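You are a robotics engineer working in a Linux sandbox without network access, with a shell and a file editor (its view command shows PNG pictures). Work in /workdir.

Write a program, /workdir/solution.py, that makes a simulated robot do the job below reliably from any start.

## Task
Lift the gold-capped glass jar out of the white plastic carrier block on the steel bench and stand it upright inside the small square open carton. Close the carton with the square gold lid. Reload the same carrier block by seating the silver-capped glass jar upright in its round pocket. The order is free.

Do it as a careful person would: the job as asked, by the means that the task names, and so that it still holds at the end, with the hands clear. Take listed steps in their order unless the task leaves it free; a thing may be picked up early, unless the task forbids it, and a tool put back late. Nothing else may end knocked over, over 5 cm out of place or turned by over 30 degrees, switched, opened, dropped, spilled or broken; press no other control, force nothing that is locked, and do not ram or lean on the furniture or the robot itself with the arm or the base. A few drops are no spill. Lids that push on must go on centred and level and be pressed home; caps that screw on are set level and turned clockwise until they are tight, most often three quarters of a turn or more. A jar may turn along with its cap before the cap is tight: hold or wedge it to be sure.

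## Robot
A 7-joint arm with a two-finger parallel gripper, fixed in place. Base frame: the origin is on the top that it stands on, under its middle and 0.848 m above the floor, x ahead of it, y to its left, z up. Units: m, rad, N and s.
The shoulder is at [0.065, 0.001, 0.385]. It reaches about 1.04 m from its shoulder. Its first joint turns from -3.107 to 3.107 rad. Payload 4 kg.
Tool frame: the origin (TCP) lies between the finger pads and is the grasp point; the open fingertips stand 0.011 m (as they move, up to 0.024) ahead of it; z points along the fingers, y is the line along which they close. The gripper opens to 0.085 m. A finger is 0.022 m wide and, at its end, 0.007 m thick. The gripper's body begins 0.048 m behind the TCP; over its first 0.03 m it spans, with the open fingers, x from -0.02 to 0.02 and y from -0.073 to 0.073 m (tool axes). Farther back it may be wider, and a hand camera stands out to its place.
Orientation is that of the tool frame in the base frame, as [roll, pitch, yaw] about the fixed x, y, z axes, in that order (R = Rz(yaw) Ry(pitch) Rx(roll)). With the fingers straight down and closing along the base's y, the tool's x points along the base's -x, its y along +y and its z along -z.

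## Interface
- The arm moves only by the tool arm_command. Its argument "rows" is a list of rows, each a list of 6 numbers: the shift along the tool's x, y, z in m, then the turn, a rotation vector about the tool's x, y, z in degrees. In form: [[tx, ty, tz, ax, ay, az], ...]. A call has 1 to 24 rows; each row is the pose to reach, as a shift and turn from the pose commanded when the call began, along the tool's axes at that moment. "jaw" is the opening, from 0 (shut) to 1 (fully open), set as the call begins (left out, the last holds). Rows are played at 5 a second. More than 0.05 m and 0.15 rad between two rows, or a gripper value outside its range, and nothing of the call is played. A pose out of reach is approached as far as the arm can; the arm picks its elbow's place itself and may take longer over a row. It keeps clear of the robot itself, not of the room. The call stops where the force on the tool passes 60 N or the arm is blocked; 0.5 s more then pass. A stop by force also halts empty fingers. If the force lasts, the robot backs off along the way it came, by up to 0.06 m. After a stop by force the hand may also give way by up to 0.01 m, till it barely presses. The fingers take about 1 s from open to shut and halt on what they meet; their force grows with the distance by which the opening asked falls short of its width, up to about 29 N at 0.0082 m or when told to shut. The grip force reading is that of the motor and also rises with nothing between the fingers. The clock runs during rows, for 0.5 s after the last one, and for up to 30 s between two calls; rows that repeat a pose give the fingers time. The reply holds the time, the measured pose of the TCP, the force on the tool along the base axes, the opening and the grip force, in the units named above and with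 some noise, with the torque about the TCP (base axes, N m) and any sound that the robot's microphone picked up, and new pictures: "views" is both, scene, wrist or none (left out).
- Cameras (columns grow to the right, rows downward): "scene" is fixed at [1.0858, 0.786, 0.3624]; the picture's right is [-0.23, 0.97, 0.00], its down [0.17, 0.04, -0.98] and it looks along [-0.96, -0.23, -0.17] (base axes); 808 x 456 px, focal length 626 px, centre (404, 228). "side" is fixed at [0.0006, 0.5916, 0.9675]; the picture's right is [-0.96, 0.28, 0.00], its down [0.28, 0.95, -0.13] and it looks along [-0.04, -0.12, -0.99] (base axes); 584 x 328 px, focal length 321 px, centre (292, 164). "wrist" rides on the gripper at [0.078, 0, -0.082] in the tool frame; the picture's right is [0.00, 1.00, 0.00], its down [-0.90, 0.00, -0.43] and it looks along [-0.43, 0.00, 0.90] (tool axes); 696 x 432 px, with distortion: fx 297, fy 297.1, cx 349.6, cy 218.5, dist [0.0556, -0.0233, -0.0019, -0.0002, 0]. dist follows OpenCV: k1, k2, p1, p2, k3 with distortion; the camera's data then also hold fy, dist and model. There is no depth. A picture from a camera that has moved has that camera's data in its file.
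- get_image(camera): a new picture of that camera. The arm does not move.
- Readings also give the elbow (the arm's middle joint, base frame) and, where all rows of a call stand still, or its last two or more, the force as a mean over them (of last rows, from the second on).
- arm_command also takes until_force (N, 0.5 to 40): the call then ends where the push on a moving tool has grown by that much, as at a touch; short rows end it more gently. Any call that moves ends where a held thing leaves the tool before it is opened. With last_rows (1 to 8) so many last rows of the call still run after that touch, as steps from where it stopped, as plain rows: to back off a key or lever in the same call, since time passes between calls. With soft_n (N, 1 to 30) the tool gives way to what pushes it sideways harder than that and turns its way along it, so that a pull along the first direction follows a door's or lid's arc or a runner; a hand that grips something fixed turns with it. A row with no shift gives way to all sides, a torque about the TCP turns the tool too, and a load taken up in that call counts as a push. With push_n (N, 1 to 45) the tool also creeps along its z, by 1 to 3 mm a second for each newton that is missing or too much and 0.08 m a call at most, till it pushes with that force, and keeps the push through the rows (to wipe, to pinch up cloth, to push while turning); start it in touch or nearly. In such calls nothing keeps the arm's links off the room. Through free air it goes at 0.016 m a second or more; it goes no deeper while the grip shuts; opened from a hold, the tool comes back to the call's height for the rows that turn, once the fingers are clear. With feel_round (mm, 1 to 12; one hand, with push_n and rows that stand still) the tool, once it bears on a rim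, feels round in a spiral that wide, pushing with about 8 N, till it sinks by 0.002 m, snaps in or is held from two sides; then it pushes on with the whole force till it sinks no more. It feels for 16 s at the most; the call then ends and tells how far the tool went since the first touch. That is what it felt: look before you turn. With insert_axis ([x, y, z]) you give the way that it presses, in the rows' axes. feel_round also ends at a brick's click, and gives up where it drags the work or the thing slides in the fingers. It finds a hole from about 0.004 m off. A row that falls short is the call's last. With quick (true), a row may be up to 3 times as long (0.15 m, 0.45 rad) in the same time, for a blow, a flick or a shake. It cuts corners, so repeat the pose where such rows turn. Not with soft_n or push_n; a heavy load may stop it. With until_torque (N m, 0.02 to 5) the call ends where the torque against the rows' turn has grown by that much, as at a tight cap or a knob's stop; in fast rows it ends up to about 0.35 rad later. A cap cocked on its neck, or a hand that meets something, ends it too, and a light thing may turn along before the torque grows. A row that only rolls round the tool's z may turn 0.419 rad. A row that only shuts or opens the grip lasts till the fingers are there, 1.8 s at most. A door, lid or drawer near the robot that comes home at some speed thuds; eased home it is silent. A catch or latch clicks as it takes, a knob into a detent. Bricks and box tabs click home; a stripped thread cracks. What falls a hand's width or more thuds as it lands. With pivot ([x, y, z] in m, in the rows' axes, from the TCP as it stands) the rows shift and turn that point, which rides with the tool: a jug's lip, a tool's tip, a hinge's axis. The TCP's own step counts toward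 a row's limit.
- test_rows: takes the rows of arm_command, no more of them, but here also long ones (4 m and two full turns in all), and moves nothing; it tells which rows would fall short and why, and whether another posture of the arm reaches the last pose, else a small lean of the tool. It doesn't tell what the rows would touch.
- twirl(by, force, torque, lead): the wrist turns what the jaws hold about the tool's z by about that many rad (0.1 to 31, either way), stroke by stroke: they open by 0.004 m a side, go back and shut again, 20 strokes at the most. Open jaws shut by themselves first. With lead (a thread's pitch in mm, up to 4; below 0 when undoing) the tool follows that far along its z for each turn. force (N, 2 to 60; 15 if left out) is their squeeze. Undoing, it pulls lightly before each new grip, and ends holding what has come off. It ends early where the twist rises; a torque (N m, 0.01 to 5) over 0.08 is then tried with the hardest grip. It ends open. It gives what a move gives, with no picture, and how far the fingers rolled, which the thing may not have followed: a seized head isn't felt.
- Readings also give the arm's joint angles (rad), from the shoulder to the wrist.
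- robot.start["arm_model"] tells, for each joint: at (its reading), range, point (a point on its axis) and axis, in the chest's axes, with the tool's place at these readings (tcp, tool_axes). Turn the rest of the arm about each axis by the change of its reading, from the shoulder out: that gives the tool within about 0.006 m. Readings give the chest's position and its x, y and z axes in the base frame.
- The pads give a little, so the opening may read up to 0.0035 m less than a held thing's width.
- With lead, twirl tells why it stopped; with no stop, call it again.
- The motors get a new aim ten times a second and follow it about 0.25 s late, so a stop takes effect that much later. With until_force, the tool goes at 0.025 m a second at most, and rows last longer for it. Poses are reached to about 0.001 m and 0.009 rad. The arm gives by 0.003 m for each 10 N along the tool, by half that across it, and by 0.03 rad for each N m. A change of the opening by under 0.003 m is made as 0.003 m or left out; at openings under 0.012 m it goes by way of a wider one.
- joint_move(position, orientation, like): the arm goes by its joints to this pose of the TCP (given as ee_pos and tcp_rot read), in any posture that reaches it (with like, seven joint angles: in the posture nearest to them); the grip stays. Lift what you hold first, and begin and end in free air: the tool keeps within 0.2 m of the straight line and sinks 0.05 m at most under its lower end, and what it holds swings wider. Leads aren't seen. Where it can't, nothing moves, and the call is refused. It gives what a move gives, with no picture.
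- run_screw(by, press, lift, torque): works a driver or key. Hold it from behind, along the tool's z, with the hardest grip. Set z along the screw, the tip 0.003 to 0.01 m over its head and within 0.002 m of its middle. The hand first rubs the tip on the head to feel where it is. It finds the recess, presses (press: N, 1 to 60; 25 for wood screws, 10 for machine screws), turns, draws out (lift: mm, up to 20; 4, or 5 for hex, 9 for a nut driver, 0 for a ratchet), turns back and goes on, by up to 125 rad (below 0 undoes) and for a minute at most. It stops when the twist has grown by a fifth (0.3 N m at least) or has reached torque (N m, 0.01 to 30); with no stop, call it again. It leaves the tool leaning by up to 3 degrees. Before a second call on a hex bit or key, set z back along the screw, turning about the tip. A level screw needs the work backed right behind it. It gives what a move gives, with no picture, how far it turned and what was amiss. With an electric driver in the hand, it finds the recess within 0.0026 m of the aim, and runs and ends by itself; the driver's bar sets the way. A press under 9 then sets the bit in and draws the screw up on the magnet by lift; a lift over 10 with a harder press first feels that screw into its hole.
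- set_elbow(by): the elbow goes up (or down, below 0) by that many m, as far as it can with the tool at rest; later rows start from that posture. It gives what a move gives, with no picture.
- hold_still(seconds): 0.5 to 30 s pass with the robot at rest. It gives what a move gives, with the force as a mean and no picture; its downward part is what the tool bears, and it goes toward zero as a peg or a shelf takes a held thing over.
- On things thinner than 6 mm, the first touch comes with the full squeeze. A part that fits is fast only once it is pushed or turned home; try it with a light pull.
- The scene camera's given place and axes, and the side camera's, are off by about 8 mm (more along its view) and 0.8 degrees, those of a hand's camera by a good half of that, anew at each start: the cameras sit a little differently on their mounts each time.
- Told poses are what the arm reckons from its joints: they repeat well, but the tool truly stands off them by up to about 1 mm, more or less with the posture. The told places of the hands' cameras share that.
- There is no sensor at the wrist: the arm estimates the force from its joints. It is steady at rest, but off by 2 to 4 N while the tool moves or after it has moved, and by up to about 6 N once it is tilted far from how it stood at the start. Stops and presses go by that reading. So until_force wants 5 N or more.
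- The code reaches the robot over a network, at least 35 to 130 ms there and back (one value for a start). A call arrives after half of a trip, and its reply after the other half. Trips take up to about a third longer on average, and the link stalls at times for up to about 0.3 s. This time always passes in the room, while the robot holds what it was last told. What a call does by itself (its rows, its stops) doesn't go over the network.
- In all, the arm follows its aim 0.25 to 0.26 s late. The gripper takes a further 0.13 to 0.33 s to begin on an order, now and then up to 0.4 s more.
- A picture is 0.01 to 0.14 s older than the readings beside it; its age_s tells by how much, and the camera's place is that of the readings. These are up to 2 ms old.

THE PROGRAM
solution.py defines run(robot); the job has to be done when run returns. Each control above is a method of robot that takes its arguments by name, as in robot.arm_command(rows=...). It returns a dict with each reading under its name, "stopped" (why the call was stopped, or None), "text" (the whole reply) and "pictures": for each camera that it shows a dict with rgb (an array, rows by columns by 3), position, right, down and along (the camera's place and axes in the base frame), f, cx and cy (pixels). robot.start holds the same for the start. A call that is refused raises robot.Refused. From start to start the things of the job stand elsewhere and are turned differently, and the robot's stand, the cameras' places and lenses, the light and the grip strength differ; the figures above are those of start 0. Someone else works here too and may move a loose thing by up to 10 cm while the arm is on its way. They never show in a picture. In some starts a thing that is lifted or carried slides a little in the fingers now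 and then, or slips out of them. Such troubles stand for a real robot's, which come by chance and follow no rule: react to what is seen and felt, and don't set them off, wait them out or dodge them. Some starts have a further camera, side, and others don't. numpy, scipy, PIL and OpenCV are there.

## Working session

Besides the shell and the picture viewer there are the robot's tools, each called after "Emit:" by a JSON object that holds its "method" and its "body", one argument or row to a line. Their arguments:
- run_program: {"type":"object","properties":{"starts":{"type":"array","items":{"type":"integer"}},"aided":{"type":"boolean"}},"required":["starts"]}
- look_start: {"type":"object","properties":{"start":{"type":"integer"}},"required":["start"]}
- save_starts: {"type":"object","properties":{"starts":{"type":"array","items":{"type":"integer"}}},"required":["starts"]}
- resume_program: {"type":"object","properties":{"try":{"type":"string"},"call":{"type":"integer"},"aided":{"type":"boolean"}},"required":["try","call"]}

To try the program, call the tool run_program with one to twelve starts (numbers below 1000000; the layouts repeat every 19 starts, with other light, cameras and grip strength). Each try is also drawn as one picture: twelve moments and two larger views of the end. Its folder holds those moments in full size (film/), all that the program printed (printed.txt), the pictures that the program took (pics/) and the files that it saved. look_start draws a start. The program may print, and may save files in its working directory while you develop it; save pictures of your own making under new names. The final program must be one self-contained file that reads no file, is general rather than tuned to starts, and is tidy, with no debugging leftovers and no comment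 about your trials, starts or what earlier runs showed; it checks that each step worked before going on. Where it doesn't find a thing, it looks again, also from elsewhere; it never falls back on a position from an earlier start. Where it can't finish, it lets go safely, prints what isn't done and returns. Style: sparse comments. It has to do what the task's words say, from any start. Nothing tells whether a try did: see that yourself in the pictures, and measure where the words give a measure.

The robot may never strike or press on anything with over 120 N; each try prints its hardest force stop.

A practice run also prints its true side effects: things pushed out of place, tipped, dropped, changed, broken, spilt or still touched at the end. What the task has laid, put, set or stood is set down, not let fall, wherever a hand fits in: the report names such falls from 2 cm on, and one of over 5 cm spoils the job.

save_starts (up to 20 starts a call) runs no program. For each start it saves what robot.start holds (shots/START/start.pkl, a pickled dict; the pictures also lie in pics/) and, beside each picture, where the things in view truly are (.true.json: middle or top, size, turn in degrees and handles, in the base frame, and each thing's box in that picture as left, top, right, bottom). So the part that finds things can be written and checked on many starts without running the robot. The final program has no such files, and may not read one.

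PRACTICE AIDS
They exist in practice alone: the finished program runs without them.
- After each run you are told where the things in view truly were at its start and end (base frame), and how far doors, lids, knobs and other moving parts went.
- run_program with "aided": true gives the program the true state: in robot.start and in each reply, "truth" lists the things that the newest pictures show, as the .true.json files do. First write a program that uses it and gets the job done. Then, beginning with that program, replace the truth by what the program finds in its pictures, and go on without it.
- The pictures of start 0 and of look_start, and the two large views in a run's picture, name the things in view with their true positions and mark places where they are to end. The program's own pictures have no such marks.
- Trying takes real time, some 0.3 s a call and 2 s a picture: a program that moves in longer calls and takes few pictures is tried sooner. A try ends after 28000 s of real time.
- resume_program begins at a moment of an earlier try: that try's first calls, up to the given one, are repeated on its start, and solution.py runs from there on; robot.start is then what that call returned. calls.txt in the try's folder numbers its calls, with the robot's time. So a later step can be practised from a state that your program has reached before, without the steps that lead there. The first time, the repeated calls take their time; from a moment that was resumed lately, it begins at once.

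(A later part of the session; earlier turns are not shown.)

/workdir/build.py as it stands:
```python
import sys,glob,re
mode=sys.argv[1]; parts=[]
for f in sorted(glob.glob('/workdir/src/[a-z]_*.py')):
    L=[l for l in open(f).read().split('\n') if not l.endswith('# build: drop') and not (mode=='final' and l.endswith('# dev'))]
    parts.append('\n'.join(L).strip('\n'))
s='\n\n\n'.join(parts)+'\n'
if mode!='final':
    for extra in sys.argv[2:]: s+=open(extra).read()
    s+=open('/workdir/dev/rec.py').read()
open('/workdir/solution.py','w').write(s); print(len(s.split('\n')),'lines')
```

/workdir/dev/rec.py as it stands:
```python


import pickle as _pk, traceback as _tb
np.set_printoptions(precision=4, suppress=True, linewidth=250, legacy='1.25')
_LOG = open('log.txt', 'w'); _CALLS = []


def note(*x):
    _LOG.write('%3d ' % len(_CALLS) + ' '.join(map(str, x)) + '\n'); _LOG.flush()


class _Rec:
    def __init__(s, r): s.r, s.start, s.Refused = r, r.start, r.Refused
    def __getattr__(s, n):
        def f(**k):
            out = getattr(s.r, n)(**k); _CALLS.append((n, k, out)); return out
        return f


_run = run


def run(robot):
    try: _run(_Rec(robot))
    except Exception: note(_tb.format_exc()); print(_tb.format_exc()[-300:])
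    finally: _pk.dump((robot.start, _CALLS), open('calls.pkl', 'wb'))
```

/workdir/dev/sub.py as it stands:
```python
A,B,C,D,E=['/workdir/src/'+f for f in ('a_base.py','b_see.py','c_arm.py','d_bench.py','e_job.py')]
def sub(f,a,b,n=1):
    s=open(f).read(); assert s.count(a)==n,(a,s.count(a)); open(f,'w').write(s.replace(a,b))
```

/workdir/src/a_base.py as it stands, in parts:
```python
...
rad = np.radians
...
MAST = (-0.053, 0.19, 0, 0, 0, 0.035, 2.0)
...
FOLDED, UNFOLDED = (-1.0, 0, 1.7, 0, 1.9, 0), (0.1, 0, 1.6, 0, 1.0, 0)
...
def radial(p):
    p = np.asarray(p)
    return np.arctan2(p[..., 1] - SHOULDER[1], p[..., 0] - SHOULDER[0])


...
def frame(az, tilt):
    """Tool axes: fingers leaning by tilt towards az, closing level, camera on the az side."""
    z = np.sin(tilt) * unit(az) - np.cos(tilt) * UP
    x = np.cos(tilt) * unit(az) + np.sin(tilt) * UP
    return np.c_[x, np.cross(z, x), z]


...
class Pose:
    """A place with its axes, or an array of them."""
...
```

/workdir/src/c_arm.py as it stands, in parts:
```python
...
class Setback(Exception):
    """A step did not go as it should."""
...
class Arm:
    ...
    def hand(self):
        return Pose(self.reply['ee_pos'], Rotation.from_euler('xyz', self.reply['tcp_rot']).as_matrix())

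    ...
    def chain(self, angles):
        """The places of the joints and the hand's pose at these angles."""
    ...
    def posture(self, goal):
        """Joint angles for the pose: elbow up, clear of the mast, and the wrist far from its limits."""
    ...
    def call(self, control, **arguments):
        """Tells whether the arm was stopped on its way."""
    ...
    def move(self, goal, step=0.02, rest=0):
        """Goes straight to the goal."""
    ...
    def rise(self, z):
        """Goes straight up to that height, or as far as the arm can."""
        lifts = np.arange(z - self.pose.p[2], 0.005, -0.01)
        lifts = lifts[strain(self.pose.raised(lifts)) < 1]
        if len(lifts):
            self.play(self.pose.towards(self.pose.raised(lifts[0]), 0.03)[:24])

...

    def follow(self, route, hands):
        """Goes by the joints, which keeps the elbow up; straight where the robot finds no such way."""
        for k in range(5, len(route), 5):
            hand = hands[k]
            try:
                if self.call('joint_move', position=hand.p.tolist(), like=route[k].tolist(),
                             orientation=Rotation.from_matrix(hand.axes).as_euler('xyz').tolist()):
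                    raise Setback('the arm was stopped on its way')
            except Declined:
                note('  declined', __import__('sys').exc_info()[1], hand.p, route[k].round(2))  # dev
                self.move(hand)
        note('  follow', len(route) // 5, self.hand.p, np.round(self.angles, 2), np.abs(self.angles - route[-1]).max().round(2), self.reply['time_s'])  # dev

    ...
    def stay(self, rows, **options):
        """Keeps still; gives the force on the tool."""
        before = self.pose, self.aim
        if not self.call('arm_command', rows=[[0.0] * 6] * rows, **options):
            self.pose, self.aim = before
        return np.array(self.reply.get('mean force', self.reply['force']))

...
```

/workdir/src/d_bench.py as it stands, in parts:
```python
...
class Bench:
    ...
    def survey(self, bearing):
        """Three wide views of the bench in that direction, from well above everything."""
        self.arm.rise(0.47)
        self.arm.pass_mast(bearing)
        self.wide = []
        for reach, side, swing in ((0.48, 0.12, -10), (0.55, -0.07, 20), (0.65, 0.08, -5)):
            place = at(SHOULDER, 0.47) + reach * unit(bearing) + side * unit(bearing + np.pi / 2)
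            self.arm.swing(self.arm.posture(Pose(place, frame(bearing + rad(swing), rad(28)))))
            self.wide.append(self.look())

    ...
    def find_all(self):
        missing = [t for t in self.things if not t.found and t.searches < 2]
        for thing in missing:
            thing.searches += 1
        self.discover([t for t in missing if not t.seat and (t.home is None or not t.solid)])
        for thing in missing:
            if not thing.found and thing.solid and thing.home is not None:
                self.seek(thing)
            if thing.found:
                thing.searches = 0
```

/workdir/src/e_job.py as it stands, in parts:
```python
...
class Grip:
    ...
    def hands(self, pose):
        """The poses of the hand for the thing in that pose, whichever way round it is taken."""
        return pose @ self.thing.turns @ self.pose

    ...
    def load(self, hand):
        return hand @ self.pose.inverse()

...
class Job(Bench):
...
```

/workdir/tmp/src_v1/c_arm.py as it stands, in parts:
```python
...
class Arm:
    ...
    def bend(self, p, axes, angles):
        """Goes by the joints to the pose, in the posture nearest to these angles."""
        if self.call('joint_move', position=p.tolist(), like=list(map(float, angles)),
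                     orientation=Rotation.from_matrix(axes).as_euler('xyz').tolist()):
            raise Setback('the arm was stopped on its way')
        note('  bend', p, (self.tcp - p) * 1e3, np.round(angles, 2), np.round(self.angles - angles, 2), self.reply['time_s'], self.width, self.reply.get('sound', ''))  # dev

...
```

Emit:
{"method": "run_program", "body": {
  "starts": [233,247,248,255],
  "aided": true
}}

```text
start 233: the program ran to its end; ended at 986 s after 579 calls; force stops 0; side effects: none; picture: runs/035_start233/film.png
truly, at the start (base frame, m): gold-capped cream jar middle [0.025, 0.5, 0.083], turned -90.0 degrees; gift box top [-0.018, 0.762, 0.003], turned 155.0 degrees; carton lid middle [0.209, 0.721, 0.008], turned -112.0 degrees; jar carton middle [-0.018, 0.762, 0.027], turned 155.0 degrees; silver-capped cream jar middle [0.21, 0.54, 0.021], turned -90.0 degrees; puck top [0.025, 0.5, 0.062], turned -90.0 degrees; jar cap middle [0.025, 0.5, 0.1], turned -90.0 degrees; jar cap middle [0.21, 0.54, 0.038], turned -90.0 degrees; jar puck middle [0.025, 0.5, 0.044], turned -90.0 degrees; press lever middle [0.455, 0.322, 0.302], turned to -0.0 degrees (shut 0.0, open 90.0); check scale tare button middle [0.179, 0.29, 0.019], slid to -0.0 (shut 0.0, open 0.002); check scale middle [0.265, 0.345, 0.009], turned -90.0 degrees; press ram middle [0.46, 0.36, 0.185], slid to -0.0 (shut 0.0, open 0.056); outfeed start button middle [0.205, 0.18, 0.068], slid to -0.0 (shut 0.0, open 0.003); capper button middle [0.29, 0.185, 0.068], slid to -0.0 (shut 0.0, open 0.003); inner plug middle [0.364, 0.543, 0.007], turned -90.0 degrees
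truly, at the end (base frame, m): gift box top [-0.018, 0.763, 0.003], turned 155.0 degrees; carton lid middle [-0.019, 0.764, 0.05], turned -115.0 degrees; jar carton middle [-0.018, 0.763, 0.027], turned 155.0 degrees; puck top [0.027, 0.499, 0.062], turned -90.0 degrees; jar cap middle [-0.019, 0.764, 0.042], turned -85.0 degrees; jar cap middle [0.027, 0.499, 0.1], turned -70.0 degrees; jar puck middle [0.027, 0.499, 0.044], turned -90.0 degrees; packing drawer middle [0.052, 0.52, -0.11], slid to 0.0 (shut 0.0, open 0.34)
truly, parts that move: press lever turns from 0 (shut) to 90 (open) degrees: -0 at the start, -0 to -0 on the way, -0 at the end; check scale tare button slides from 0 (shut) to 2 (open) mm: -0 at the start, -0 to -0 on the way, -0 at the end; press ram slides from 0 (shut) to 56 (open) mm: -0 at the start, -0 to -0 on the way, -0 at the end; outfeed start button slides from 0 (shut) to 3 (open) mm: -0 at the start, -0 to -0 on the way, -0 at the end; capper button slides from 0 (shut) to 3 (open) mm: -0 at the start, -0 to -0 on the way, -0 at the end; packing drawer slides from 0 (shut) to 340 (open) mm: 0 at the start, 0 to 0 on the way, 0 at the end; outfeed stop button slides from 0 (shut) to 3 (open) mm: -0 at the start, -0 to -0 on the way, -0 at the end

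start 247: the program ran to its end; ended at 13 s after 13 calls; force stops 0; side effects: none; picture: runs/035_start247/film.png
truly, at the start (base frame, m): gift box top [0.016, 0.744, 0.003], turned -5.0 degrees; carton lid middle [0.164, 0.729, 0.008], turned -97.0 degrees; jar carton middle [0.016, 0.744, 0.027], turned -5.0 degrees; silver-capped cream jar middle [0.21, 0.54, 0.021], turned -90.0 degrees; puck top [0.025, 0.5, 0.062], turned -90.0 degrees; jar cap middle [0.025, 0.5, 0.1], turned -90.0 degrees
truly, at the end (base frame, m): gift box top [0.016, 0.744, 0.003], turned -5.0 degrees; carton lid middle [0.164, 0.729, 0.008], turned -97.0 degrees; jar carton middle [0.016, 0.744, 0.027], turned -5.0 degrees; silver-capped cream jar middle [0.21, 0.54, 0.021], turned -90.0 degrees; puck top [0.025, 0.5, 0.062], turned -90.0 degrees
Not done: the gold-capped jar is not confirmed in its place at the carton.
Not done: the silver-capped jar is not confirmed in its place at the carrier block.
Not done: the lid is not confirmed in its place at the carton.

start 248: the program ran to its end; ended at 1007 s after 574 calls; force stops 0; side effects: none; picture: runs/035_start248/film.png
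truly, at the start (base frame, m): gold-capped cream jar middle [0.025, 0.5, 0.083], turned -90.0 degrees; gift box top [0.04, 0.854, 0.003], turned -143.0 degrees; carton lid middle [0.14, 0.664, 0.008], turned -15.0 degrees; jar carton middle [0.04, 0.854, 0.027], turned -143.0 degrees; silver-capped cream jar middle [0.21, 0.54, 0.021], turned -90.0 degrees; puck top [0.025, 0.5, 0.062], turned -90.0 degrees; jar cap middle [0.025, 0.5, 0.1], turned -90.0 degrees; jar cap middle [0.21, 0.54, 0.038], turned -90.0 degrees; jar puck middle [0.025, 0.5, 0.044], turned -90.0 degrees; check scale tare button middle [0.179, 0.29, 0.019], slid to -0.0 (shut 0.0, open 0.002); check scale middle [0.265, 0.345, 0.009], turned -90.0 degrees; inner plug middle [0.364, 0.543, 0.007], turned -90.0 degrees; press lever middle [0.455, 0.322, 0.302], turned to -0.0 degrees (shut 0.0, open 90.0); press ram middle [0.46, 0.36, 0.185], slid to -0.0 (shut 0.0, open 0.056); inner plug middle [0.364, 0.607, 0.007], turned -90.0 degrees; outfeed start button middle [0.205, 0.18, 0.068], slid to -0.0 (shut 0.0, open 0.003)
truly, at the end (base frame, m): gift box top [0.04, 0.854, 0.003], turned -143.0 degrees; carton lid middle [0.039, 0.854, 0.05], turned 37.0 degrees; jar carton middle [0.04, 0.854, 0.027], turned -143.0 degrees; silver-capped cream jar middle [0.024, 0.5, 0.083], turned -70.0 degrees; puck top [0.024, 0.5, 0.062], turned -90.0 degrees; jar cap middle [0.04, 0.855, 0.042], turned -93.0 degrees; jar cap middle [0.024, 0.5, 0.1], turned -70.0 degrees; jar puck middle [0.024, 0.5, 0.044], turned -90.0 degrees; inner plug middle [0.364, 0.736, 0.007], turned -90.0 degrees; seals drawer middle [0.053, 1.08, -0.11], slid to 0.0 (shut 0.0, open 0.34); packing tray middle [0.4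, 0.885, 0.015], turned 0.0 degrees; inner plug middle [0.364, 0.672, 0.007], turned -90.0 degrees; clamp wing nut middle [0.274, 1.222, 0.175], turned to 0.0 degrees (shut 0.0, open 180.0)
truly, parts that move: check scale tare button slides from 0 (shut) to 2 (open) mm: -0 at the start, -0 to -0 on the way, -0 at the end; press lever turns from 0 (shut) to 90 (open) degrees: -0 at the start, -0 to -0 on the way, -0 at the end; press ram slides from 0 (shut) to 56 (open) mm: -0 at the start, -0 to -0 on the way, -0 at the end; outfeed start button slides from 0 (shut) to 3 (open) mm: -0 at the start, -0 to -0 on the way, -0 at the end; packing drawer slides from 0 (shut) to 340 (open) mm: 0 at the start, 0 to 0 on the way, 0 at the end; seals drawer slides from 0 (shut) to 340 (open) mm: 0 at the start, 0 to 0 on the way, 0 at the end; outfeed stop button slides from 0 (shut) to 3 (open) mm: -0 at the start, -0 to -0 on the way, -0 at the end; capper button slides from 0 (shut) to 3 (open) mm: -0 at the start, -0 to -0 on the way, -0 at the end

start 255: the program ran to its end; ended at 1508 s after 808 calls; force stops 0; side effects: gift lid was dropped, not set down; picture: runs/035_start255/film.png
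truly, at the start (base frame, m): gift box top [0.04, 0.872, 0.003], turned 63.0 degrees; carton lid middle [0.19, 0.883, 0.008], turned 22.0 degrees; jar carton middle [0.04, 0.872, 0.027], turned 63.0 degrees; silver-capped cream jar middle [0.21, 0.59, 0.021], turned -90.0 degrees; puck top [0.025, 0.55, 0.062], turned -90.0 degrees; jar cap middle [0.025, 0.55, 0.1], turned -90.0 degrees; jar cap middle [0.21, 0.59, 0.038], turned -90.0 degrees; jar puck middle [0.025, 0.55, 0.044], turned -90.0 degrees; check scale tare button middle [0.179, 0.34, 0.019], slid to -0.0 (shut 0.0, open 0.002); check scale middle [0.265, 0.395, 0.009], turned -90.0 degrees; press lever middle [0.455, 0.372, 0.302], turned to -0.0 degrees (shut 0.0, open 90.0); outfeed start button middle [0.205, 0.23, 0.068], slid to -0.0 (shut 0.0, open 0.003); press ram middle [0.46, 0.41, 0.185], slid to -0.0 (shut 0.0, open 0.056); inner plug middle [0.364, 0.593, 0.007], turned -90.0 degrees; capper button middle [0.29, 0.235, 0.068], slid to -0.0 (shut 0.0, open 0.003); inner plug middle [0.364, 0.657, 0.007], turned -90.0 degrees
truly, at the end (base frame, m): gift box top [0.077, 0.913, 0.003], turned 63.0 degrees; carton lid middle [0.121, 1.012, 0.008], turned -24.0 degrees; jar carton middle [0.077, 0.913, 0.027], turned 63.0 degrees; puck top [0.025, 0.55, 0.062], turned -90.0 degrees; jar cap middle [0.076, 0.914, 0.042], turned -108.0 degrees; inner plug middle [0.364, 0.786, 0.007], turned -90.0 degrees; packing tray middle [0.4, 0.935, 0.015], turned 0.0 degrees; jar cap middle [0.025, 0.551, 0.1], turned -80.0 degrees; inner plug middle [0.364, 0.722, 0.007], turned -90.0 degrees; jar cap middle [0.435, 0.786, 0.015], turned -90.0 degrees; jar puck middle [0.025, 0.55, 0.044], turned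 -90.0 degrees; inner plug middle [0.364, 0.657, 0.007], turned -90.0 degrees; closure tray middle [0.4, 0.69, 0.006], turned -90.0 degrees; jar cap middle [0.435, 0.722, 0.015], turned -90.0 degrees
truly, parts that move: check scale tare button slides from 0 (shut) to 2 (open) mm: -0 at the start, -0 to -0 on the way, -0 at the end; press lever turns from 0 (shut) to 90 (open) degrees: -0 at the start, -0 to -0 on the way, -0 at the end; outfeed start button slides from 0 (shut) to 3 (open) mm: -0 at the start, -0 to -0 on the way, -0 at the end; press ram slides from 0 (shut) to 56 (open) mm: -0 at the start, -0 to -0 on the way, -0 at the end; capper button slides from 0 (shut) to 3 (open) mm: -0 at the start, -0 to -0 on the way, -0 at the end; outfeed stop button slides from 0 (shut) to 3 (open) mm: -0 at the start, -0 to -0 on the way, -0 at the end; counter reset button slides from 0 (shut) to 3 (open) mm: -0 at the start, -0 to -0 on the way, -0 at the end
Not done: the lid is not confirmed in its place at the carton.
```

```bash
cd /workdir; head -14 runs/035_start247/log.txt | cut -c1-330; python3 - <<'E'
import pickle,numpy as np
np.set_printoptions(precision=3,suppress=True,linewidth=200)
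s,c=pickle.load(open('runs/035_start247/calls.pkl','rb'))
print(np.array(s['ee_pos']),np.array(s['joint angles']),s['elbow'],s['chest position'])
for n,k,o in c[:5]: print(n,np.array(o['ee_pos']),np.array(o['joint angles']),np.array(o['elbow']),(o['stopped'] or '')[:70])
print(np.array(s['arm_model']['range']).T)
E
grep -h declined runs/03[45]*/log.txt | grep -v "^  [0-9] " | cut -c1-300 | head; for s in 233 248 255; do echo "== $s"; grep -E "DROP|SETBACK|examine|right|rest|there|drag|confirm lid|plan lid|pressed|turned" runs/035_start$s/log.txt | cut -c1-135; done
```

```text
  1   play [-0.2104  0.3129  0.47  ] [ 0.3 -0.6  0.7] [1.4, -0.6, -0.6] 0.0853 0.1 
  1   declined the robot refused a move (it found no way there; nothing moved) [-0.1751  0.2238  0.5464] [ 2.77 -0.06  0.5   1.47 -0.12  1.63  0.77]
  2   play [-0.1751  0.2238  0.5464] [-30.2323  76.427  -65.8446] [0.5, 1.6, -1.0] 0.0853 0.0 
  3   play [-0.1751  0.2238  0.5464] [-30.3323  76.527  -65.9446] [0.4, 1.6, -0.9] 0.0853 0.1 
  4   play [-0.1751  0.2238  0.5464] [-30.2323  76.527  -65.9446] [0.5, 1.7, -0.9] 0.0853 0.0 
  5   play [-0.1751  0.2238  0.5464] [-30.2323  76.527  -65.9446] [0.5, 1.6, -1.0] 0.0853 0.2 
  5 SETBACK the arm did not get there
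  6   play [-0.2053  0.3003  0.5105] [  0.    0.1 -27.6] [0.3, 0.2, -0.8] 0.0853 0.0 
  6   declined the robot refused a move (it found no way there; nothing moved) [-0.187   0.2057  0.5388] [ 3.07 -0.03  0.82  1.48 -0.2   1.67  0.85]
  7   play [-0.187   0.2057  0.5388] [-18.2664  94.7171 -55.9762] [0.1, 0.2, -0.6] 0.0853 0.1 
  8   play [-0.187   0.2057  0.5388] [-18.2664  94.6171 -55.9762] [0.2, 0.2, -0.8] 0.0853 0.1 
  9   play [-0.187   0.2057  0.5388] [-18.2664  94.6171 -55.9762] [0.2, 0.3, -0.7] 0.0853 0.1 
 10   play [-0.187   0.2057  0.5388] [-18.2664  94.7171 -55.9762] [0.2, 0.2, -0.7] 0.0853 0.1 
 10 SETBACK the arm did not get there
[-0.21   0.313  0.364] [ 2.417  0.288  0.178  1.66  -0.052  1.197  0.913] [-0.027, 0.0841, 0.788] [0.0, -0.0001, 0.3848]
arm_command [-0.21   0.312  0.471] [ 2.77   0.257  0.661  1.398 -0.155  1.538  1.021] [-0.041  0.046  0.791] 
arm_command [-0.205  0.3    0.481] [ 3.07   0.288  1.093  1.419 -0.272  1.583  1.134] [-0.064  0.018  0.787] 
arm_command [-0.205  0.3    0.48 ] [ 3.068  0.288  1.093  1.419 -0.272  1.583  1.134] [-0.064  0.018  0.787] 
arm_command [-0.205  0.3    0.48 ] [ 3.068  0.288  1.093  1.419 -0.272  1.583  1.134] [-0.064  0.018  0.787] 
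arm_command [-0.205  0.3    0.48 ] [ 3.068  0.288  1.093  1.419 -0.272  1.583  1.134] [-0.064  0.018  0.787] 
[[-3.054 -2.199 -3.054  0.035 -3.054 -2.042 -3.054]
 [ 3.054  2.199  3.054  2.531  3.054  2.042  3.054]]
== 233
123 plan lid 0.09 0.22 [ 0.0949  0.2408 -0.9659]
141 DROP -30.451404265744472
148 SETBACK own drop
191 examine lid [0.0124 0.8512 0.03  ] 0.91 False [ 0.0278  0.8574 -0.0002] 178.0
192 drag [ 0.0476 -0.0365  0.    ]
198 pressed 0.0052 [2.3, 1.0, 3.2]
244 examine lid [ 0.0754  0.8209 -0.0002] 0.91 False [ 0.0678  0.8362 -0.0002] 178.0
245 right lid 9.93 [0.0645 0.832  0.0174] [ 0.2822  0.4036 -0.8703] [ 0.8464 -0.5318  0.0278] [ 0.0055  0.     -0.0175] 0.0770000000000
251   there 0.82
258 rest 7.94 [0.1408 0.6912 0.    ] 180.0
315 examine lid [0.1408 0.6912 0.    ] 0.91 False [ 0.1416  0.6916 -0.0005] 179.0
316 right lid 6.63 [0.1417 0.684  0.0154] [-0.003   0.6964 -0.7176] [ 1.     -0.0005 -0.0046] [ 0.0078  0.     -0.0158] 0.0770000000000
322   there 0.82
329 rest 5.89 [0.2108 0.5162 0.0385] 90.0
386 examine lid [0.2108 0.5162 0.0385] 0.9 False [0.213  0.5155 0.0377] 90.0
387 right lid 4.63 [0.2073 0.5211 0.0597] [ 0.0059  0.006  -1.    ] [0.7097 0.7045 0.0084] [ 0.022  0.    -0.008] 0.07700000000000001
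392   there 0.69
399 rest 3.07 [0.2458 0.6212 0.0385] 90.0
452 examine lid [0.2458 0.6212 0.0385] 0.9 False [0.2454 0.6217 0.0385] 90.0
453 right lid 1.13 [0.245  0.6201 0.044 ] [ 0.2234  0.841  -0.4928] [ 0.9661 -0.2583 -0.0029] [0.0055 0.     0.0015] 0.0770000000000000
462   there 0.79
469 rest 0.31 [0.2108 0.5162 0.016 ] 0.0
526 examine lid [0.2108 0.5162 0.016 ] 0.91 False [0.2119 0.516  0.0171] 2.0
527 plan lid 0.12 0.22 [-0.0029  0.2588 -0.9659]
574 pressed 0.0579 [2.3, 1.8, 6.6]
578 confirm lid True 0.0013
== 248
132 plan lid 0.26 0.65 [ 0.1649  0.6213 -0.766 ]
149 DROP -54.43336573903516
158 SETBACK own drop
203 examine lid [0.1262 0.8756 0.03  ] 0.9 False [ 0.1196  0.9197 -0.0005] 178.0
204 drag [ 0.023  -0.0554  0.    ]
213 pressed 0.0056 [1.0, -1.7, 5.2]
261 examine lid [ 0.1425  0.8642 -0.0005] 0.9 False [0.131 0.889 0.001] 177.0
262 drag [ 0.023  -0.0554  0.    ]
269 pressed 0.0056 [1.5, -0.1, 2.6]
314 examine lid [0.1539 0.8336 0.001 ] 0.9 False [0.1502 0.8546 0.0009] 178.0
315 drag [-0.0078 -0.0595  0.    ]
319 pressed 0.0051 [2.1, -0.4, 2.5]
365 examine lid [0.1423 0.7951 0.0009] 0.9 False [0.1512 0.8062 0.0003] 178.0
366 right lid 7.04 [0.1558 0.8003 0.0162] [-0.4216  0.5489 -0.7217] [ 0.804   0.5943 -0.0177] [ 0.0078  0.     -0.0158] 0.0770000000000
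373   there 0.81
380 rest 6.01 [0.1363 0.6272 0.0385] 90.0
442 examine lid [0.1363 0.6272 0.0385] 0.89 False [0.1313 0.6284 0.0397] 90.0
443 right lid 2.65 [0.1315 0.6283 0.0474] [ 0.686  -0.177  -0.7057] [0.2517 0.9678 0.002 ] [-0.0078  0.     -0.0002] 0.0770000000000000
451   there 0.68
462 rest 0.36 [0.1013 0.7322 0.016 ] 0.0
520 examine lid [0.1013 0.7322 0.016 ] 0.91 False [0.0997 0.7348 0.0166] 1.0
521 plan lid 0.24 0.43 [ 0.0008  0.7071 -0.7071]
569 pressed 0.0589 [1.8, -1.8, 4.9]
573 confirm lid True 0.0014
== 255
127 plan lid 0.69 0.41 [-0.3273  0.8018 -0.5   ]
146 DROP -25.550508875943652
155 SETBACK own drop
198 examine lid [0.1055 0.9492 0.03  ] 0.91 False [ 0.1219  1.0118 -0.0009] 179.0
199 drag [ 0.0365 -0.0476  0.    ]
199 SETBACK the lid is out of reach
239 examine lid [ 0.1219  1.0118 -0.0009] 0.91 False [ 0.122   1.0113 -0.001 ] 179.0
240 drag [ 0.0365 -0.0476  0.    ]
240 SETBACK the lid is out of reach
280 examine lid [ 0.122   1.0113 -0.001 ] 0.91 False [ 0.1219  1.0111 -0.0005] 178.0
281 drag [ 0.0365 -0.0476  0.    ]
281 SETBACK the lid is out of reach
321 examine lid [ 0.1219  1.0111 -0.0005] 0.91 False [ 0.1219  1.0113 -0.0013] 179.0
322 drag [ 0.0365 -0.0476  0.    ]
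322 SETBACK the lid is out of reach
362 examine lid [ 0.1219  1.0113 -0.0013] 0.91 False [ 0.122   1.0115 -0.0008] 178.0
363 drag [ 0.0365 -0.0476  0.    ]
363 SETBACK the lid is out of reach
403 examine lid [ 0.122   1.0115 -0.0008] 0.91 False [ 0.1221  1.0115 -0.0014] 180.0
404 drag [ 0.0365 -0.0476  0.    ]
404 SETBACK the lid is out of reach
444 examine lid [ 0.1221  1.0115 -0.0014] 0.91 False [ 0.122   1.0113 -0.0009] 179.0
445 drag [ 0.0365 -0.0476  0.    ]
445 SETBACK the lid is out of reach
485 examine lid [ 0.122   1.0113 -0.0009] 0.91 False [ 0.1218  1.0114 -0.001 ] 179.0
486 drag [ 0.0365 -0.0476  0.    ]
486 SETBACK the lid is out of reach
525 examine lid [ 0.1218  1.0114 -0.001 ] 0.91 False [ 0.122   1.0113 -0.0011] 179.0
526 drag [ 0.0365 -0.0476  0.    ]
526 SETBACK the lid is out of reach
566 examine lid [ 0.122   1.0113 -0.0011] 0.91 False [ 0.122   1.0112 -0.0008] 178.0
567 drag [ 0.0365 -0.0476  0.    ]
567 SETBACK the lid is out of reach
606 examine lid [ 0.122   1.0112 -0.0008] 0.91 False [ 0.122   1.0114 -0.001 ] 179.0
607 drag [ 0.0365 -0.0476  0.    ]
607 SETBACK the lid is out of reach
646 examine lid [ 0.122   1.0114 -0.001 ] 0.91 False [ 0.1219  1.0116 -0.0014] 179.0
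647 drag [ 0.0365 -0.0476  0.    ]
647 SETBACK the lid is out of reach
686 examine lid [ 0.1219  1.0116 -0.0014] 0.91 False [ 0.1219  1.0115 -0.0009] 179.0
687 drag [ 0.0365 -0.0476  0.    ]
687 SETBACK the lid is out of reach
727 examine lid [ 0.1219  1.0115 -0.0009] 0.91 False [ 0.1219  1.0115 -0.0013] 179.0
728 drag [ 0.0365 -0.0476  0.    ]
728 SETBACK the lid is out of reach
767 examine lid [ 0.1219  1.0115 -0.0013] 0.91 False [ 0.1219  1.0112 -0.0005] 178.0
768 drag [ 0.0365 -0.0476  0.    ]
768 SETBACK the lid is out of reach
807 examine lid [ 0.1219  1.0112 -0.0005] 0.91 False [ 0.1218  1.0111 -0.0003] 178.0
```

```bash
cd /workdir; grep -n -A16 "def pass_mast" tmp/src_v1/*.py | cut -d- -f3- | cut -c1-170; python3 - <<'E'
import pickle,numpy as np
np.set_printoptions(precision=3,suppress=True,linewidth=200)
for r in ('024_start15','022_start110'):
    s,c=pickle.load(open(f'runs/{r}/calls.pkl','rb'))
    print(np.array(s['ee_pos']),np.array(s['joint angles']),s['elbow'])
    for n,k,o in c[:8]: print(' ',n,np.array(o['ee_pos']),np.array(o['joint angles']),o['time_s'],(o['stopped'] or '')[:70])
E
```

```text
tmp/src_v1/c_arm.py:174:    def pass_mast(self, bearing):
        """If the robot's mast stands between the arm and that direction, folds the arm back to get past it."""
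        facing, mast = self.angles[0], radial(MAST)
        if facing > mast > bearing:
            for angles in ([facing, *FOLDED], [bearing - 0.3, *FOLDED], [bearing - 0.3, *UNFOLDED]):
                points, axes = self.chain(angles)
                self.bend(points[-1], axes, angles)

    def stay(self, rows, **options):
        """Keeps still; gives the force on the tool."""
        aim = self.aim, self.aim_axes
        if not self.call('arm_command', rows=[[0.0] * 6] * rows, **options):
            self.aim, self.aim_axes = aim
        note('  stay', options, self.reply['force'], self.width, self.reply['gripper_force'], self.reply['stopped'] or '', self.reply.get('sound', ''))  # dev
        return np.array(self.reply.get('mean force', self.reply['force']))

    def feel(self, goal, force):
[-0.23   0.298  0.379] [ 2.3    0.284 -0.052  1.611  0.016  1.244  0.787] [-0.0152, 0.0921, 0.789]
  arm_command [-0.23   0.298  0.379] [ 2.3    0.284 -0.052  1.611  0.016  1.244  0.787] 1.2 
  arm_command [-0.231  0.298  0.471] [ 2.8    0.262  0.628  1.388 -0.155  1.538  0.96 ] 3.9 
  joint_move [0.052 0.002 0.588] [ 2.744 -1.     0.026  1.7   -0.016  1.901  0.068] 9.1 
  joint_move [0.062 0.008 0.588] [ 1.1   -1.     0.01   1.7   -0.007  1.899  0.03 ] 14.1 
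  joint_move [0.27  0.439 0.482] [ 1.086  0.105 -0.042  1.597  0.01   1.002 -0.005] 17.7 
  joint_move [0.012 0.492 0.47 ] [ 0.942  0.323 -1.185  1.592  0.717  1.148 -1.021] 21.6 
  arm_command [0.012 0.492 0.47 ] [ 0.942  0.323 -1.185  1.592  0.717  1.148 -1.019] 22.7 
  joint_move [0.211 0.534 0.47 ] [ 1.07   0.29  -0.093  1.426 -0.291  1.037  0.721] 28.7 
[-0.238  0.345  0.356] [ 2.627  0.412  0.506  1.545 -0.204  1.239  1.052] [-0.086, 0.09, 0.7689]
  joint_move [0.052 0.003 0.588] [ 2.566 -0.998  0.031  1.7   -0.019  1.901  0.072] 4.7 
  joint_move [0.062 0.007 0.587] [ 1.087 -1.002  0.012  1.702 -0.009  1.901  0.028] 9.3 
  joint_move [0.294 0.473 0.477] [ 1.07   0.202 -0.056  1.497  0.028  1.    -0.026] 13.1 
  arm_command [0.294 0.473 0.477] [ 1.059  0.202 -0.056  1.497  0.01   1.    -0.014] 13.9 
  arm_command [0.019 0.492 0.47 ] [ 1.222  0.192 -0.712  1.604  0.485  1.038 -0.834] 17.7 
  arm_command [0.019 0.492 0.47 ] [ 1.223  0.192 -0.712  1.604  0.485  1.038 -0.834] 18.7 
  arm_command [0.218 0.53  0.47 ] [ 0.422  0.506 -1.159  1.405  0.351  1.045  0.237] 21.1 
  arm_command [0.218 0.53  0.47 ] [ 0.422  0.506 -1.159  1.405  0.351  1.045  0.236] 22.1 
```

Emit:
{"method": "save_starts", "body": {
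  "starts": [247,266,285,304,323,342,361,380,300,301,302,303,305,306,307,308,309,310,311,312]
}}

```text
shots/247: start.pkl, pics/000_scene.true.json, pics/000_wrist.true.json, pics/000_side.true.json
shots/266: start.pkl, pics/000_scene.true.json, pics/000_wrist.true.json, pics/000_side.true.json
shots/285: start.pkl, pics/000_scene.true.json, pics/000_wrist.true.json, pics/000_side.true.json
shots/304: start.pkl, pics/000_scene.true.json, pics/000_wrist.true.json, pics/000_side.true.json
shots/323: start.pkl, pics/000_scene.true.json, pics/000_wrist.true.json, pics/000_side.true.json
shots/342: start.pkl, pics/000_scene.true.json, pics/000_wrist.true.json, pics/000_side.true.json
shots/361: start.pkl, pics/000_scene.true.json, pics/000_wrist.true.json, pics/000_side.true.json
shots/380: start.pkl, pics/000_scene.true.json, pics/000_wrist.true.json, pics/000_side.true.json
shots/300: start.pkl, pics/000_scene.true.json, pics/000_wrist.true.json, pics/000_side.true.json
shots/301: start.pkl, pics/000_scene.true.json, pics/000_wrist.true.json, pics/000_side.true.json
shots/302: start.pkl, pics/000_scene.true.json, pics/000_wrist.true.json, pics/000_side.true.json
shots/303: start.pkl, pics/000_scene.true.json, pics/000_wrist.true.json, pics/000_side.true.json
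shots/305: start.pkl, pics/000_scene.true.json, pics/000_wrist.true.json, pics/000_side.true.json
shots/306: start.pkl, pics/000_scene.true.json, pics/000_wrist.true.json, pics/000_side.true.json
shots/307: start.pkl, pics/000_scene.true.json, pics/000_wrist.true.json, pics/000_side.true.json
shots/308: start.pkl, pics/000_scene.true.json, pics/000_wrist.true.json, pics/000_side.true.json
shots/309: start.pkl, pics/000_scene.true.json, pics/000_wrist.true.json, pics/000_side.true.json
shots/310: start.pkl, pics/000_scene.true.json, pics/000_wrist.true.json, pics/000_side.true.json
shots/311: start.pkl, pics/000_scene.true.json, pics/000_wrist.true.json, pics/000_side.true.json
shots/312: start.pkl, pics/000_scene.true.json, pics/000_wrist.true.json, pics/000_side.true.json
```

```bash
cd /workdir; python3 - <<'E'
import pickle,numpy as np,glob,os
np.set_printoptions(precision=2,suppress=True,linewidth=200)
R={}
for f in glob.glob('shots/*/start.pkl'):
    R[int(f.split('/')[1])]=pickle.load(open(f,'rb'))
R={k:(np.array(s['ee_pos']),np.array(s['joint angles']),np.array(s['elbow'])) for k,s in R.items()}
for f in glob.glob('runs/*/calls.pkl'):
    k=int(f.split('start')[1].split('/')[0])
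    if k in R or os.path.getsize(f)>1.2e8: continue
    try: s=pickle.load(open(f,'rb'))[0]
    except Exception: continue
    if s['time_s']==0: R[k]=(np.array(s['ee_pos']),np.array(s['joint angles']),np.array(s['elbow']))
print(len(R))
for k,(p,q,e) in sorted(R.items(),key=lambda x:-x[1][1][0])[:22]: print(k,p,q,e)
print('min bearing',sorted((round(np.arctan2(p[1],p[0]-.06),2),k) for k,(p,q,e) in R.items())[:14])
pickle.dump(R,open('tmp/startposes.pkl','wb'))
E
```

```text
79
110 [-0.24  0.34  0.36] [ 2.63  0.41  0.51  1.54 -0.2   1.24  1.05] [-0.09  0.09  0.77]
247 [-0.21  0.31  0.36] [ 2.42  0.29  0.18  1.66 -0.05  1.2   0.91] [-0.03  0.08  0.79]
15 [-0.23  0.3   0.38] [ 2.3   0.28 -0.05  1.61  0.02  1.24  0.79] [-0.02  0.09  0.79]
209 [-0.28  0.36  0.28] [ 1.85  0.71 -0.84  1.49  0.55  1.19  0.37] [-0.01  0.26  0.71]
111 [-0.29  0.36  0.33] [ 1.8   0.71 -0.99  1.41  0.6   1.34  0.33] [0.01 0.27 0.71]
302 [-0.25  0.39  0.3 ] [ 1.78  0.67 -0.81  1.48  0.51  1.21  0.48] [0.01 0.25 0.72]
323 [-0.16  0.48  0.29] [ 1.77  0.64 -0.41  1.38  0.26  1.17  0.93] [0.02 0.25 0.72]
304 [-0.16  0.46  0.29] [ 1.77  0.61 -0.41  1.45  0.25  1.13  0.92] [0.02 0.24 0.73]
266 [-0.2   0.41  0.29] [ 1.76  0.61 -0.61  1.52  0.38  1.13  0.69] [0.02 0.24 0.73]
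192 [-0.26  0.38  0.33] [ 1.74  0.71 -0.99  1.42  0.59  1.33  0.39] [0.02 0.27 0.71]
121 [-0.18  0.42  0.29] [ 1.74  0.6  -0.58  1.53  0.35  1.11  0.75] [0.03 0.23 0.73]
196 [-0.19  0.42  0.28] [ 1.73  0.62 -0.63  1.53  0.39  1.11  0.69] [0.03 0.24 0.73]
14 [-0.17  0.43  0.28] [ 1.72  0.6  -0.55  1.54  0.34  1.1   0.79] [0.03 0.23 0.73]
215 [-0.06  0.45  0.29] [ 1.72  0.5  -0.17  1.6   0.09  1.05  1.23] [0.04 0.2  0.75]
193 [-0.03  0.44  0.38] [ 1.71  0.36 -0.07  1.51  0.03  1.27  1.35] [0.04 0.15 0.78]
17 [-0.04  0.45  0.37] [ 1.71  0.4  -0.13  1.5   0.05  1.25  1.29] [0.04 0.16 0.77]
311 [-0.07  0.46  0.3 ] [ 1.71  0.5  -0.22  1.56  0.12  1.09  1.18] [0.04 0.2  0.75]
1 [-0.06  0.46  0.37] [ 1.7   0.43 -0.2   1.44  0.09  1.28  1.24] [0.04 0.17 0.77]
310 [-0.04  0.46  0.35] [ 1.7   0.43 -0.12  1.5   0.05  1.22  1.31] [0.04 0.17 0.77]
109 [-0.11  0.45  0.33] [ 1.69  0.5  -0.38  1.48  0.19  1.2   1.05] [0.04 0.2  0.76]
5 [-0.13  0.44  0.32] [ 1.69  0.52 -0.44  1.5   0.23  1.18  0.98] [0.04 0.2  0.75]
380 [-0.16  0.43  0.37] [ 1.68  0.51 -0.59  1.37  0.29  1.34  0.86] [0.04 0.2  0.75]
min bearing [(np.float64(-0.89), 194), (np.float64(-0.82), 303), (np.float64(-0.61), 18), (np.float64(-0.59), 4), (np.float64(-0.53), 232), (np.float64(-0.46), 118), (np.float64(0.13), 246), (np.float64(0.51), 308), (np.float64(0.7), 6), (np.float64(0.77), 117), (np.float64(0.83), 114), (np.float64(0.83), 198), (np.float64(0.83), 285), (np.float64(0.84), 205)]
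```

```bash
cd /workdir/dev; cat > e48.py <<'E'
from sub import *
s=open(C).read(); a=s.index('    def follow('); b=s.index('    def stay(')
s=s[:a]+'''    def bend(self, angles, hand):
        if self.call('joint_move', position=hand.p.tolist(), like=angles.tolist(),
                     orientation=Rotation.from_matrix(hand.axes).as_euler('xyz').tolist()):
            raise Setback('the arm was stopped on its way')

    def follow(self, route, hands):
        """Goes by the joints, which keeps the elbow up; straight where the robot finds no such way."""
        for k in range(5, len(route), 5):
            try:
                self.bend(route[k], hands[k])
            except Declined:
                note('  declined', hands[k].p, route[k].round(2))  # dev
                self.move(hands[k])
        note('  follow', len(route) // 5, self.hand.p, np.round(self.angles, 2), np.abs(self.angles - route[-1]).max().round(2), self.reply['time_s'])  # dev

    def swing(self, goal):
        """Goes to a pose high above the bench; failing the direct way, by one that the robot finds."""
        route = self.route(self.posture(goal))
        try:
            self.follow(route, [self.chain(angles)[1] for angles in route])
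        except Setback:
            self.bend(route[-1], goal)

    def pass_mast(self, bearing):
        """If the robot's mast stands between the arm and that direction, folds the arm back to get past it."""
        mast = radial(MAST)
        if self.angles[0] > mast > bearing:
            for angles in np.array([[mast + 0.6, *FOLDED], [bearing - 0.3, *FOLDED], [bearing - 0.3, *UNFOLDED]]):
                self.bend(angles, self.chain(angles)[1])

'''+s[b:]
open(C,'w').write(s)
sub(D,'''        self.arm.rise(0.47)
        self.arm.pass_mast(bearing)
''','''        self.arm.pass_mast(bearing)
        self.arm.rise(0.47)
''')
sub(D,'''self.arm.swing(self.arm.posture(Pose(place, frame(bearing + rad(swing), rad(28)))))''','''self.arm.swing(Pose(place, frame(bearing + rad(swing), rad(28))))''')
sub(D,'''        for thing in missing:
            thing.searches += 1
        self.discover''','''        self.discover''')
sub(D,'''            if thing.found:
                thing.searches = 0
''','''            thing.searches = 0 if thing.found else thing.searches + 1
''')
E
python3 e48.py; cd ..; cat > dev/x_survey.py <<'E'


def _work(self):
    self.survey(self.bearing)
    self.steps = ()


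Job.work = _work
E
python3 build.py dev dev/x_survey.py
```

```text
1629 lines
```

Emit:
{"method": "run_program", "body": {
  "starts": [247,110,15,311,323],
  "aided": true
}}

```text
start 247: the program ran to its end; ended at 40 s after 20 calls; force stops 0; side effects: none; picture: runs/037_start247/film.png
truly, at the start (base frame, m): gift box top [0.016, 0.744, 0.003], turned -5.0 degrees; carton lid middle [0.164, 0.729, 0.008], turned -97.0 degrees; jar carton middle [0.016, 0.744, 0.027], turned -5.0 degrees; silver-capped cream jar middle [0.21, 0.54, 0.021], turned -90.0 degrees; puck top [0.025, 0.5, 0.062], turned -90.0 degrees; jar cap middle [0.025, 0.5, 0.1], turned -90.0 degrees
truly, at the end (base frame, m): gold-capped cream jar middle [0.025, 0.5, 0.083], turned -90.0 degrees; gift box top [0.016, 0.744, 0.003], turned -5.0 degrees; carton lid middle [0.164, 0.729, 0.008], turned -97.0 degrees; jar carton middle [0.016, 0.744, 0.027], turned -5.0 degrees; silver-capped cream jar middle [0.21, 0.54, 0.021], turned -90.0 degrees; puck top [0.025, 0.5, 0.062], turned -90.0 degrees; jar cap middle [0.025, 0.5, 0.1], turned -90.0 degrees
truly, parts that move: press lever turns from 0 (shut) to 90 (open) degrees: -0 at the start, -0 to -0 on the way, -0 at the end; press ram slides from 0 (shut) to 56 (open) mm: -0 at the start, -0 to -0 on the way, -0 at the end

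start 110: the program ran to its end; ended at 45 s after 20 calls; force stops 0; side effects: none; picture: runs/037_start110/film.png
truly, at the start (base frame, m): gift box top [0.012, 0.788, 0.003], turned 77.0 degrees; carton lid middle [0.197, 0.865, 0.008], turned 152.0 degrees; jar carton middle [0.012, 0.788, 0.027], turned 77.0 degrees; silver-capped cream jar middle [0.21, 0.49, 0.021], turned -90.0 degrees; puck top [0.025, 0.45, 0.062], turned -90.0 degrees; jar cap middle [0.025, 0.45, 0.1], turned -90.0 degrees; jar puck middle [0.025, 0.45, 0.044], turned -90.0 degrees
truly, at the end (base frame, m): gold-capped cream jar middle [0.025, 0.45, 0.083], turned -90.0 degrees; gift box top [0.012, 0.788, 0.003], turned 77.0 degrees; carton lid middle [0.197, 0.865, 0.008], turned 152.0 degrees; jar carton middle [0.012, 0.788, 0.027], turned 77.0 degrees; silver-capped cream jar middle [0.21, 0.49, 0.021], turned -90.0 degrees; puck top [0.025, 0.45, 0.062], turned -90.0 degrees; jar cap middle [0.025, 0.45, 0.1], turned -90.0 degrees
truly, parts that move: press lever turns from 0 (shut) to 90 (open) degrees: -0 at the start, -0 to -0 on the way, -0 at the end; press ram slides from 0 (shut) to 56 (open) mm: -0 at the start, -0 to -0 on the way, -0 at the end

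start 15: the program ran to its end; ended at 41 s after 20 calls; force stops 0; side effects: none; picture: runs/037_start15/film.png
truly, at the start (base frame, m): gift box top [0.012, 0.788, 0.003], turned 77.0 degrees; carton lid middle [0.197, 0.865, 0.008], turned 152.0 degrees; jar carton middle [0.012, 0.788, 0.027], turned 77.0 degrees; silver-capped cream jar middle [0.21, 0.49, 0.021], turned -90.0 degrees; puck top [0.025, 0.45, 0.062], turned -90.0 degrees; jar cap middle [0.025, 0.45, 0.1], turned -90.0 degrees
truly, at the end (base frame, m): gold-capped cream jar middle [0.025, 0.45, 0.083], turned -90.0 degrees; gift box top [0.012, 0.788, 0.003], turned 77.0 degrees; carton lid middle [0.197, 0.865, 0.008], turned 152.0 degrees; jar carton middle [0.012, 0.788, 0.027], turned 77.0 degrees; silver-capped cream jar middle [0.21, 0.49, 0.021], turned -90.0 degrees; puck top [0.025, 0.45, 0.062], turned -90.0 degrees; jar cap middle [0.025, 0.45, 0.1], turned -90.0 degrees
truly, parts that move: press lever turns from 0 (shut) to 90 (open) degrees: -0 at the start, -0 to -0 on the way, -0 at the end; press ram slides from 0 (shut) to 56 (open) mm: -0 at the start, -0 to -0 on the way, -0 at the end

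start 311: the program ran to its end; ended at 34 s after 21 calls; force stops 0; side effects: none; picture: runs/037_start311/film.png
truly, at the start (base frame, m): gold-capped cream jar middle [0.025, 0.45, 0.083], turned -90.0 degrees; gift box top [0.041, 0.582, 0.003], turned -74.0 degrees; carton lid middle [0.147, 0.715, 0.008], turned 57.0 degrees; jar carton middle [0.041, 0.582, 0.027], turned -74.0 degrees; silver-capped cream jar middle [0.21, 0.49, 0.021], turned -90.0 degrees; puck top [0.025, 0.45, 0.062], turned -90.0 degrees; jar cap middle [0.025, 0.45, 0.1], turned -90.0 degrees; jar puck middle [0.025, 0.45, 0.044], turned -90.0 degrees; jar cap middle [0.21, 0.49, 0.038], turned -90.0 degrees; packing drawer middle [0.052, 0.47, -0.11], slid to 0.0 (shut 0.0, open 0.34); check scale tare button middle [0.179, 0.24, 0.019], slid to -0.0 (shut 0.0, open 0.002)
truly, at the end (base frame, m): gold-capped cream jar middle [0.025, 0.45, 0.083], turned -90.0 degrees; gift box top [0.041, 0.582, 0.003], turned -74.0 degrees; carton lid middle [0.147, 0.715, 0.008], turned 57.0 degrees; jar carton middle [0.041, 0.582, 0.027], turned -74.0 degrees; silver-capped cream jar middle [0.21, 0.49, 0.021], turned -90.0 degrees; puck top [0.025, 0.45, 0.062], turned -90.0 degrees; jar cap middle [0.025, 0.45, 0.1], turned -90.0 degrees
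truly, parts that move: packing drawer slides from 0 (shut) to 340 (open) mm: 0 at the start, 0 to 0 on the way, 0 at the end; check scale tare button slides from 0 (shut) to 2 (open) mm: -0 at the start, -0 to -0 on the way, -0 at the end; press lever turns from 0 (shut) to 90 (open) degrees: -0 at the start, -0 to -0 on the way, -0 at the end

start 323: the program ran to its end; ended at 33 s after 22 calls; force stops 0; side effects: none; picture: runs/037_start323/film.png
truly, at the start (base frame, m): gold-capped cream jar middle [0.025, 0.5, 0.083], turned -90.0 degrees; gift box top [0.016, 0.744, 0.003], turned -5.0 degrees; carton lid middle [0.164, 0.729, 0.008], turned -97.0 degrees; jar carton middle [0.016, 0.744, 0.027], turned -5.0 degrees; silver-capped cream jar middle [0.21, 0.54, 0.021], turned -90.0 degrees; puck top [0.025, 0.5, 0.062], turned -90.0 degrees; jar cap middle [0.025, 0.5, 0.1], turned -90.0 degrees; jar puck middle [0.025, 0.5, 0.044], turned -90.0 degrees
truly, at the end (base frame, m): gold-capped cream jar middle [0.025, 0.5, 0.083], turned -90.0 degrees; gift box top [0.016, 0.744, 0.003], turned -5.0 degrees; carton lid middle [0.164, 0.729, 0.008], turned -97.0 degrees; jar carton middle [0.016, 0.744, 0.027], turned -5.0 degrees; silver-capped cream jar middle [0.21, 0.54, 0.021], turned -90.0 degrees; puck top [0.025, 0.5, 0.062], turned -90.0 degrees; jar cap middle [0.025, 0.5, 0.1], turned -90.0 degrees
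truly, parts that move: press lever turns from 0 (shut) to 90 (open) degrees: -0 at the start, -0 to -0 on the way, -0 at the end; press ram slides from 0 (shut) to 56 (open) mm: -0 at the start, -0 to -0 on the way, -0 at the end
```

```bash
cd /workdir && python3 build.py dev && wc -l solution.py src/*.py && python3 -c "import ast;ast.parse(open('solution.py').read())" && ls runs | tail -5
```

```text
1621 lines
  1620 solution.py
   154 src/a_base.py
   416 src/b_see.py
   213 src/c_arm.py
   402 src/d_bench.py
   409 src/e_job.py
    14 src/plan0.py
  3228 total
037_start110
037_start15
037_start247
037_start311
037_start323
```

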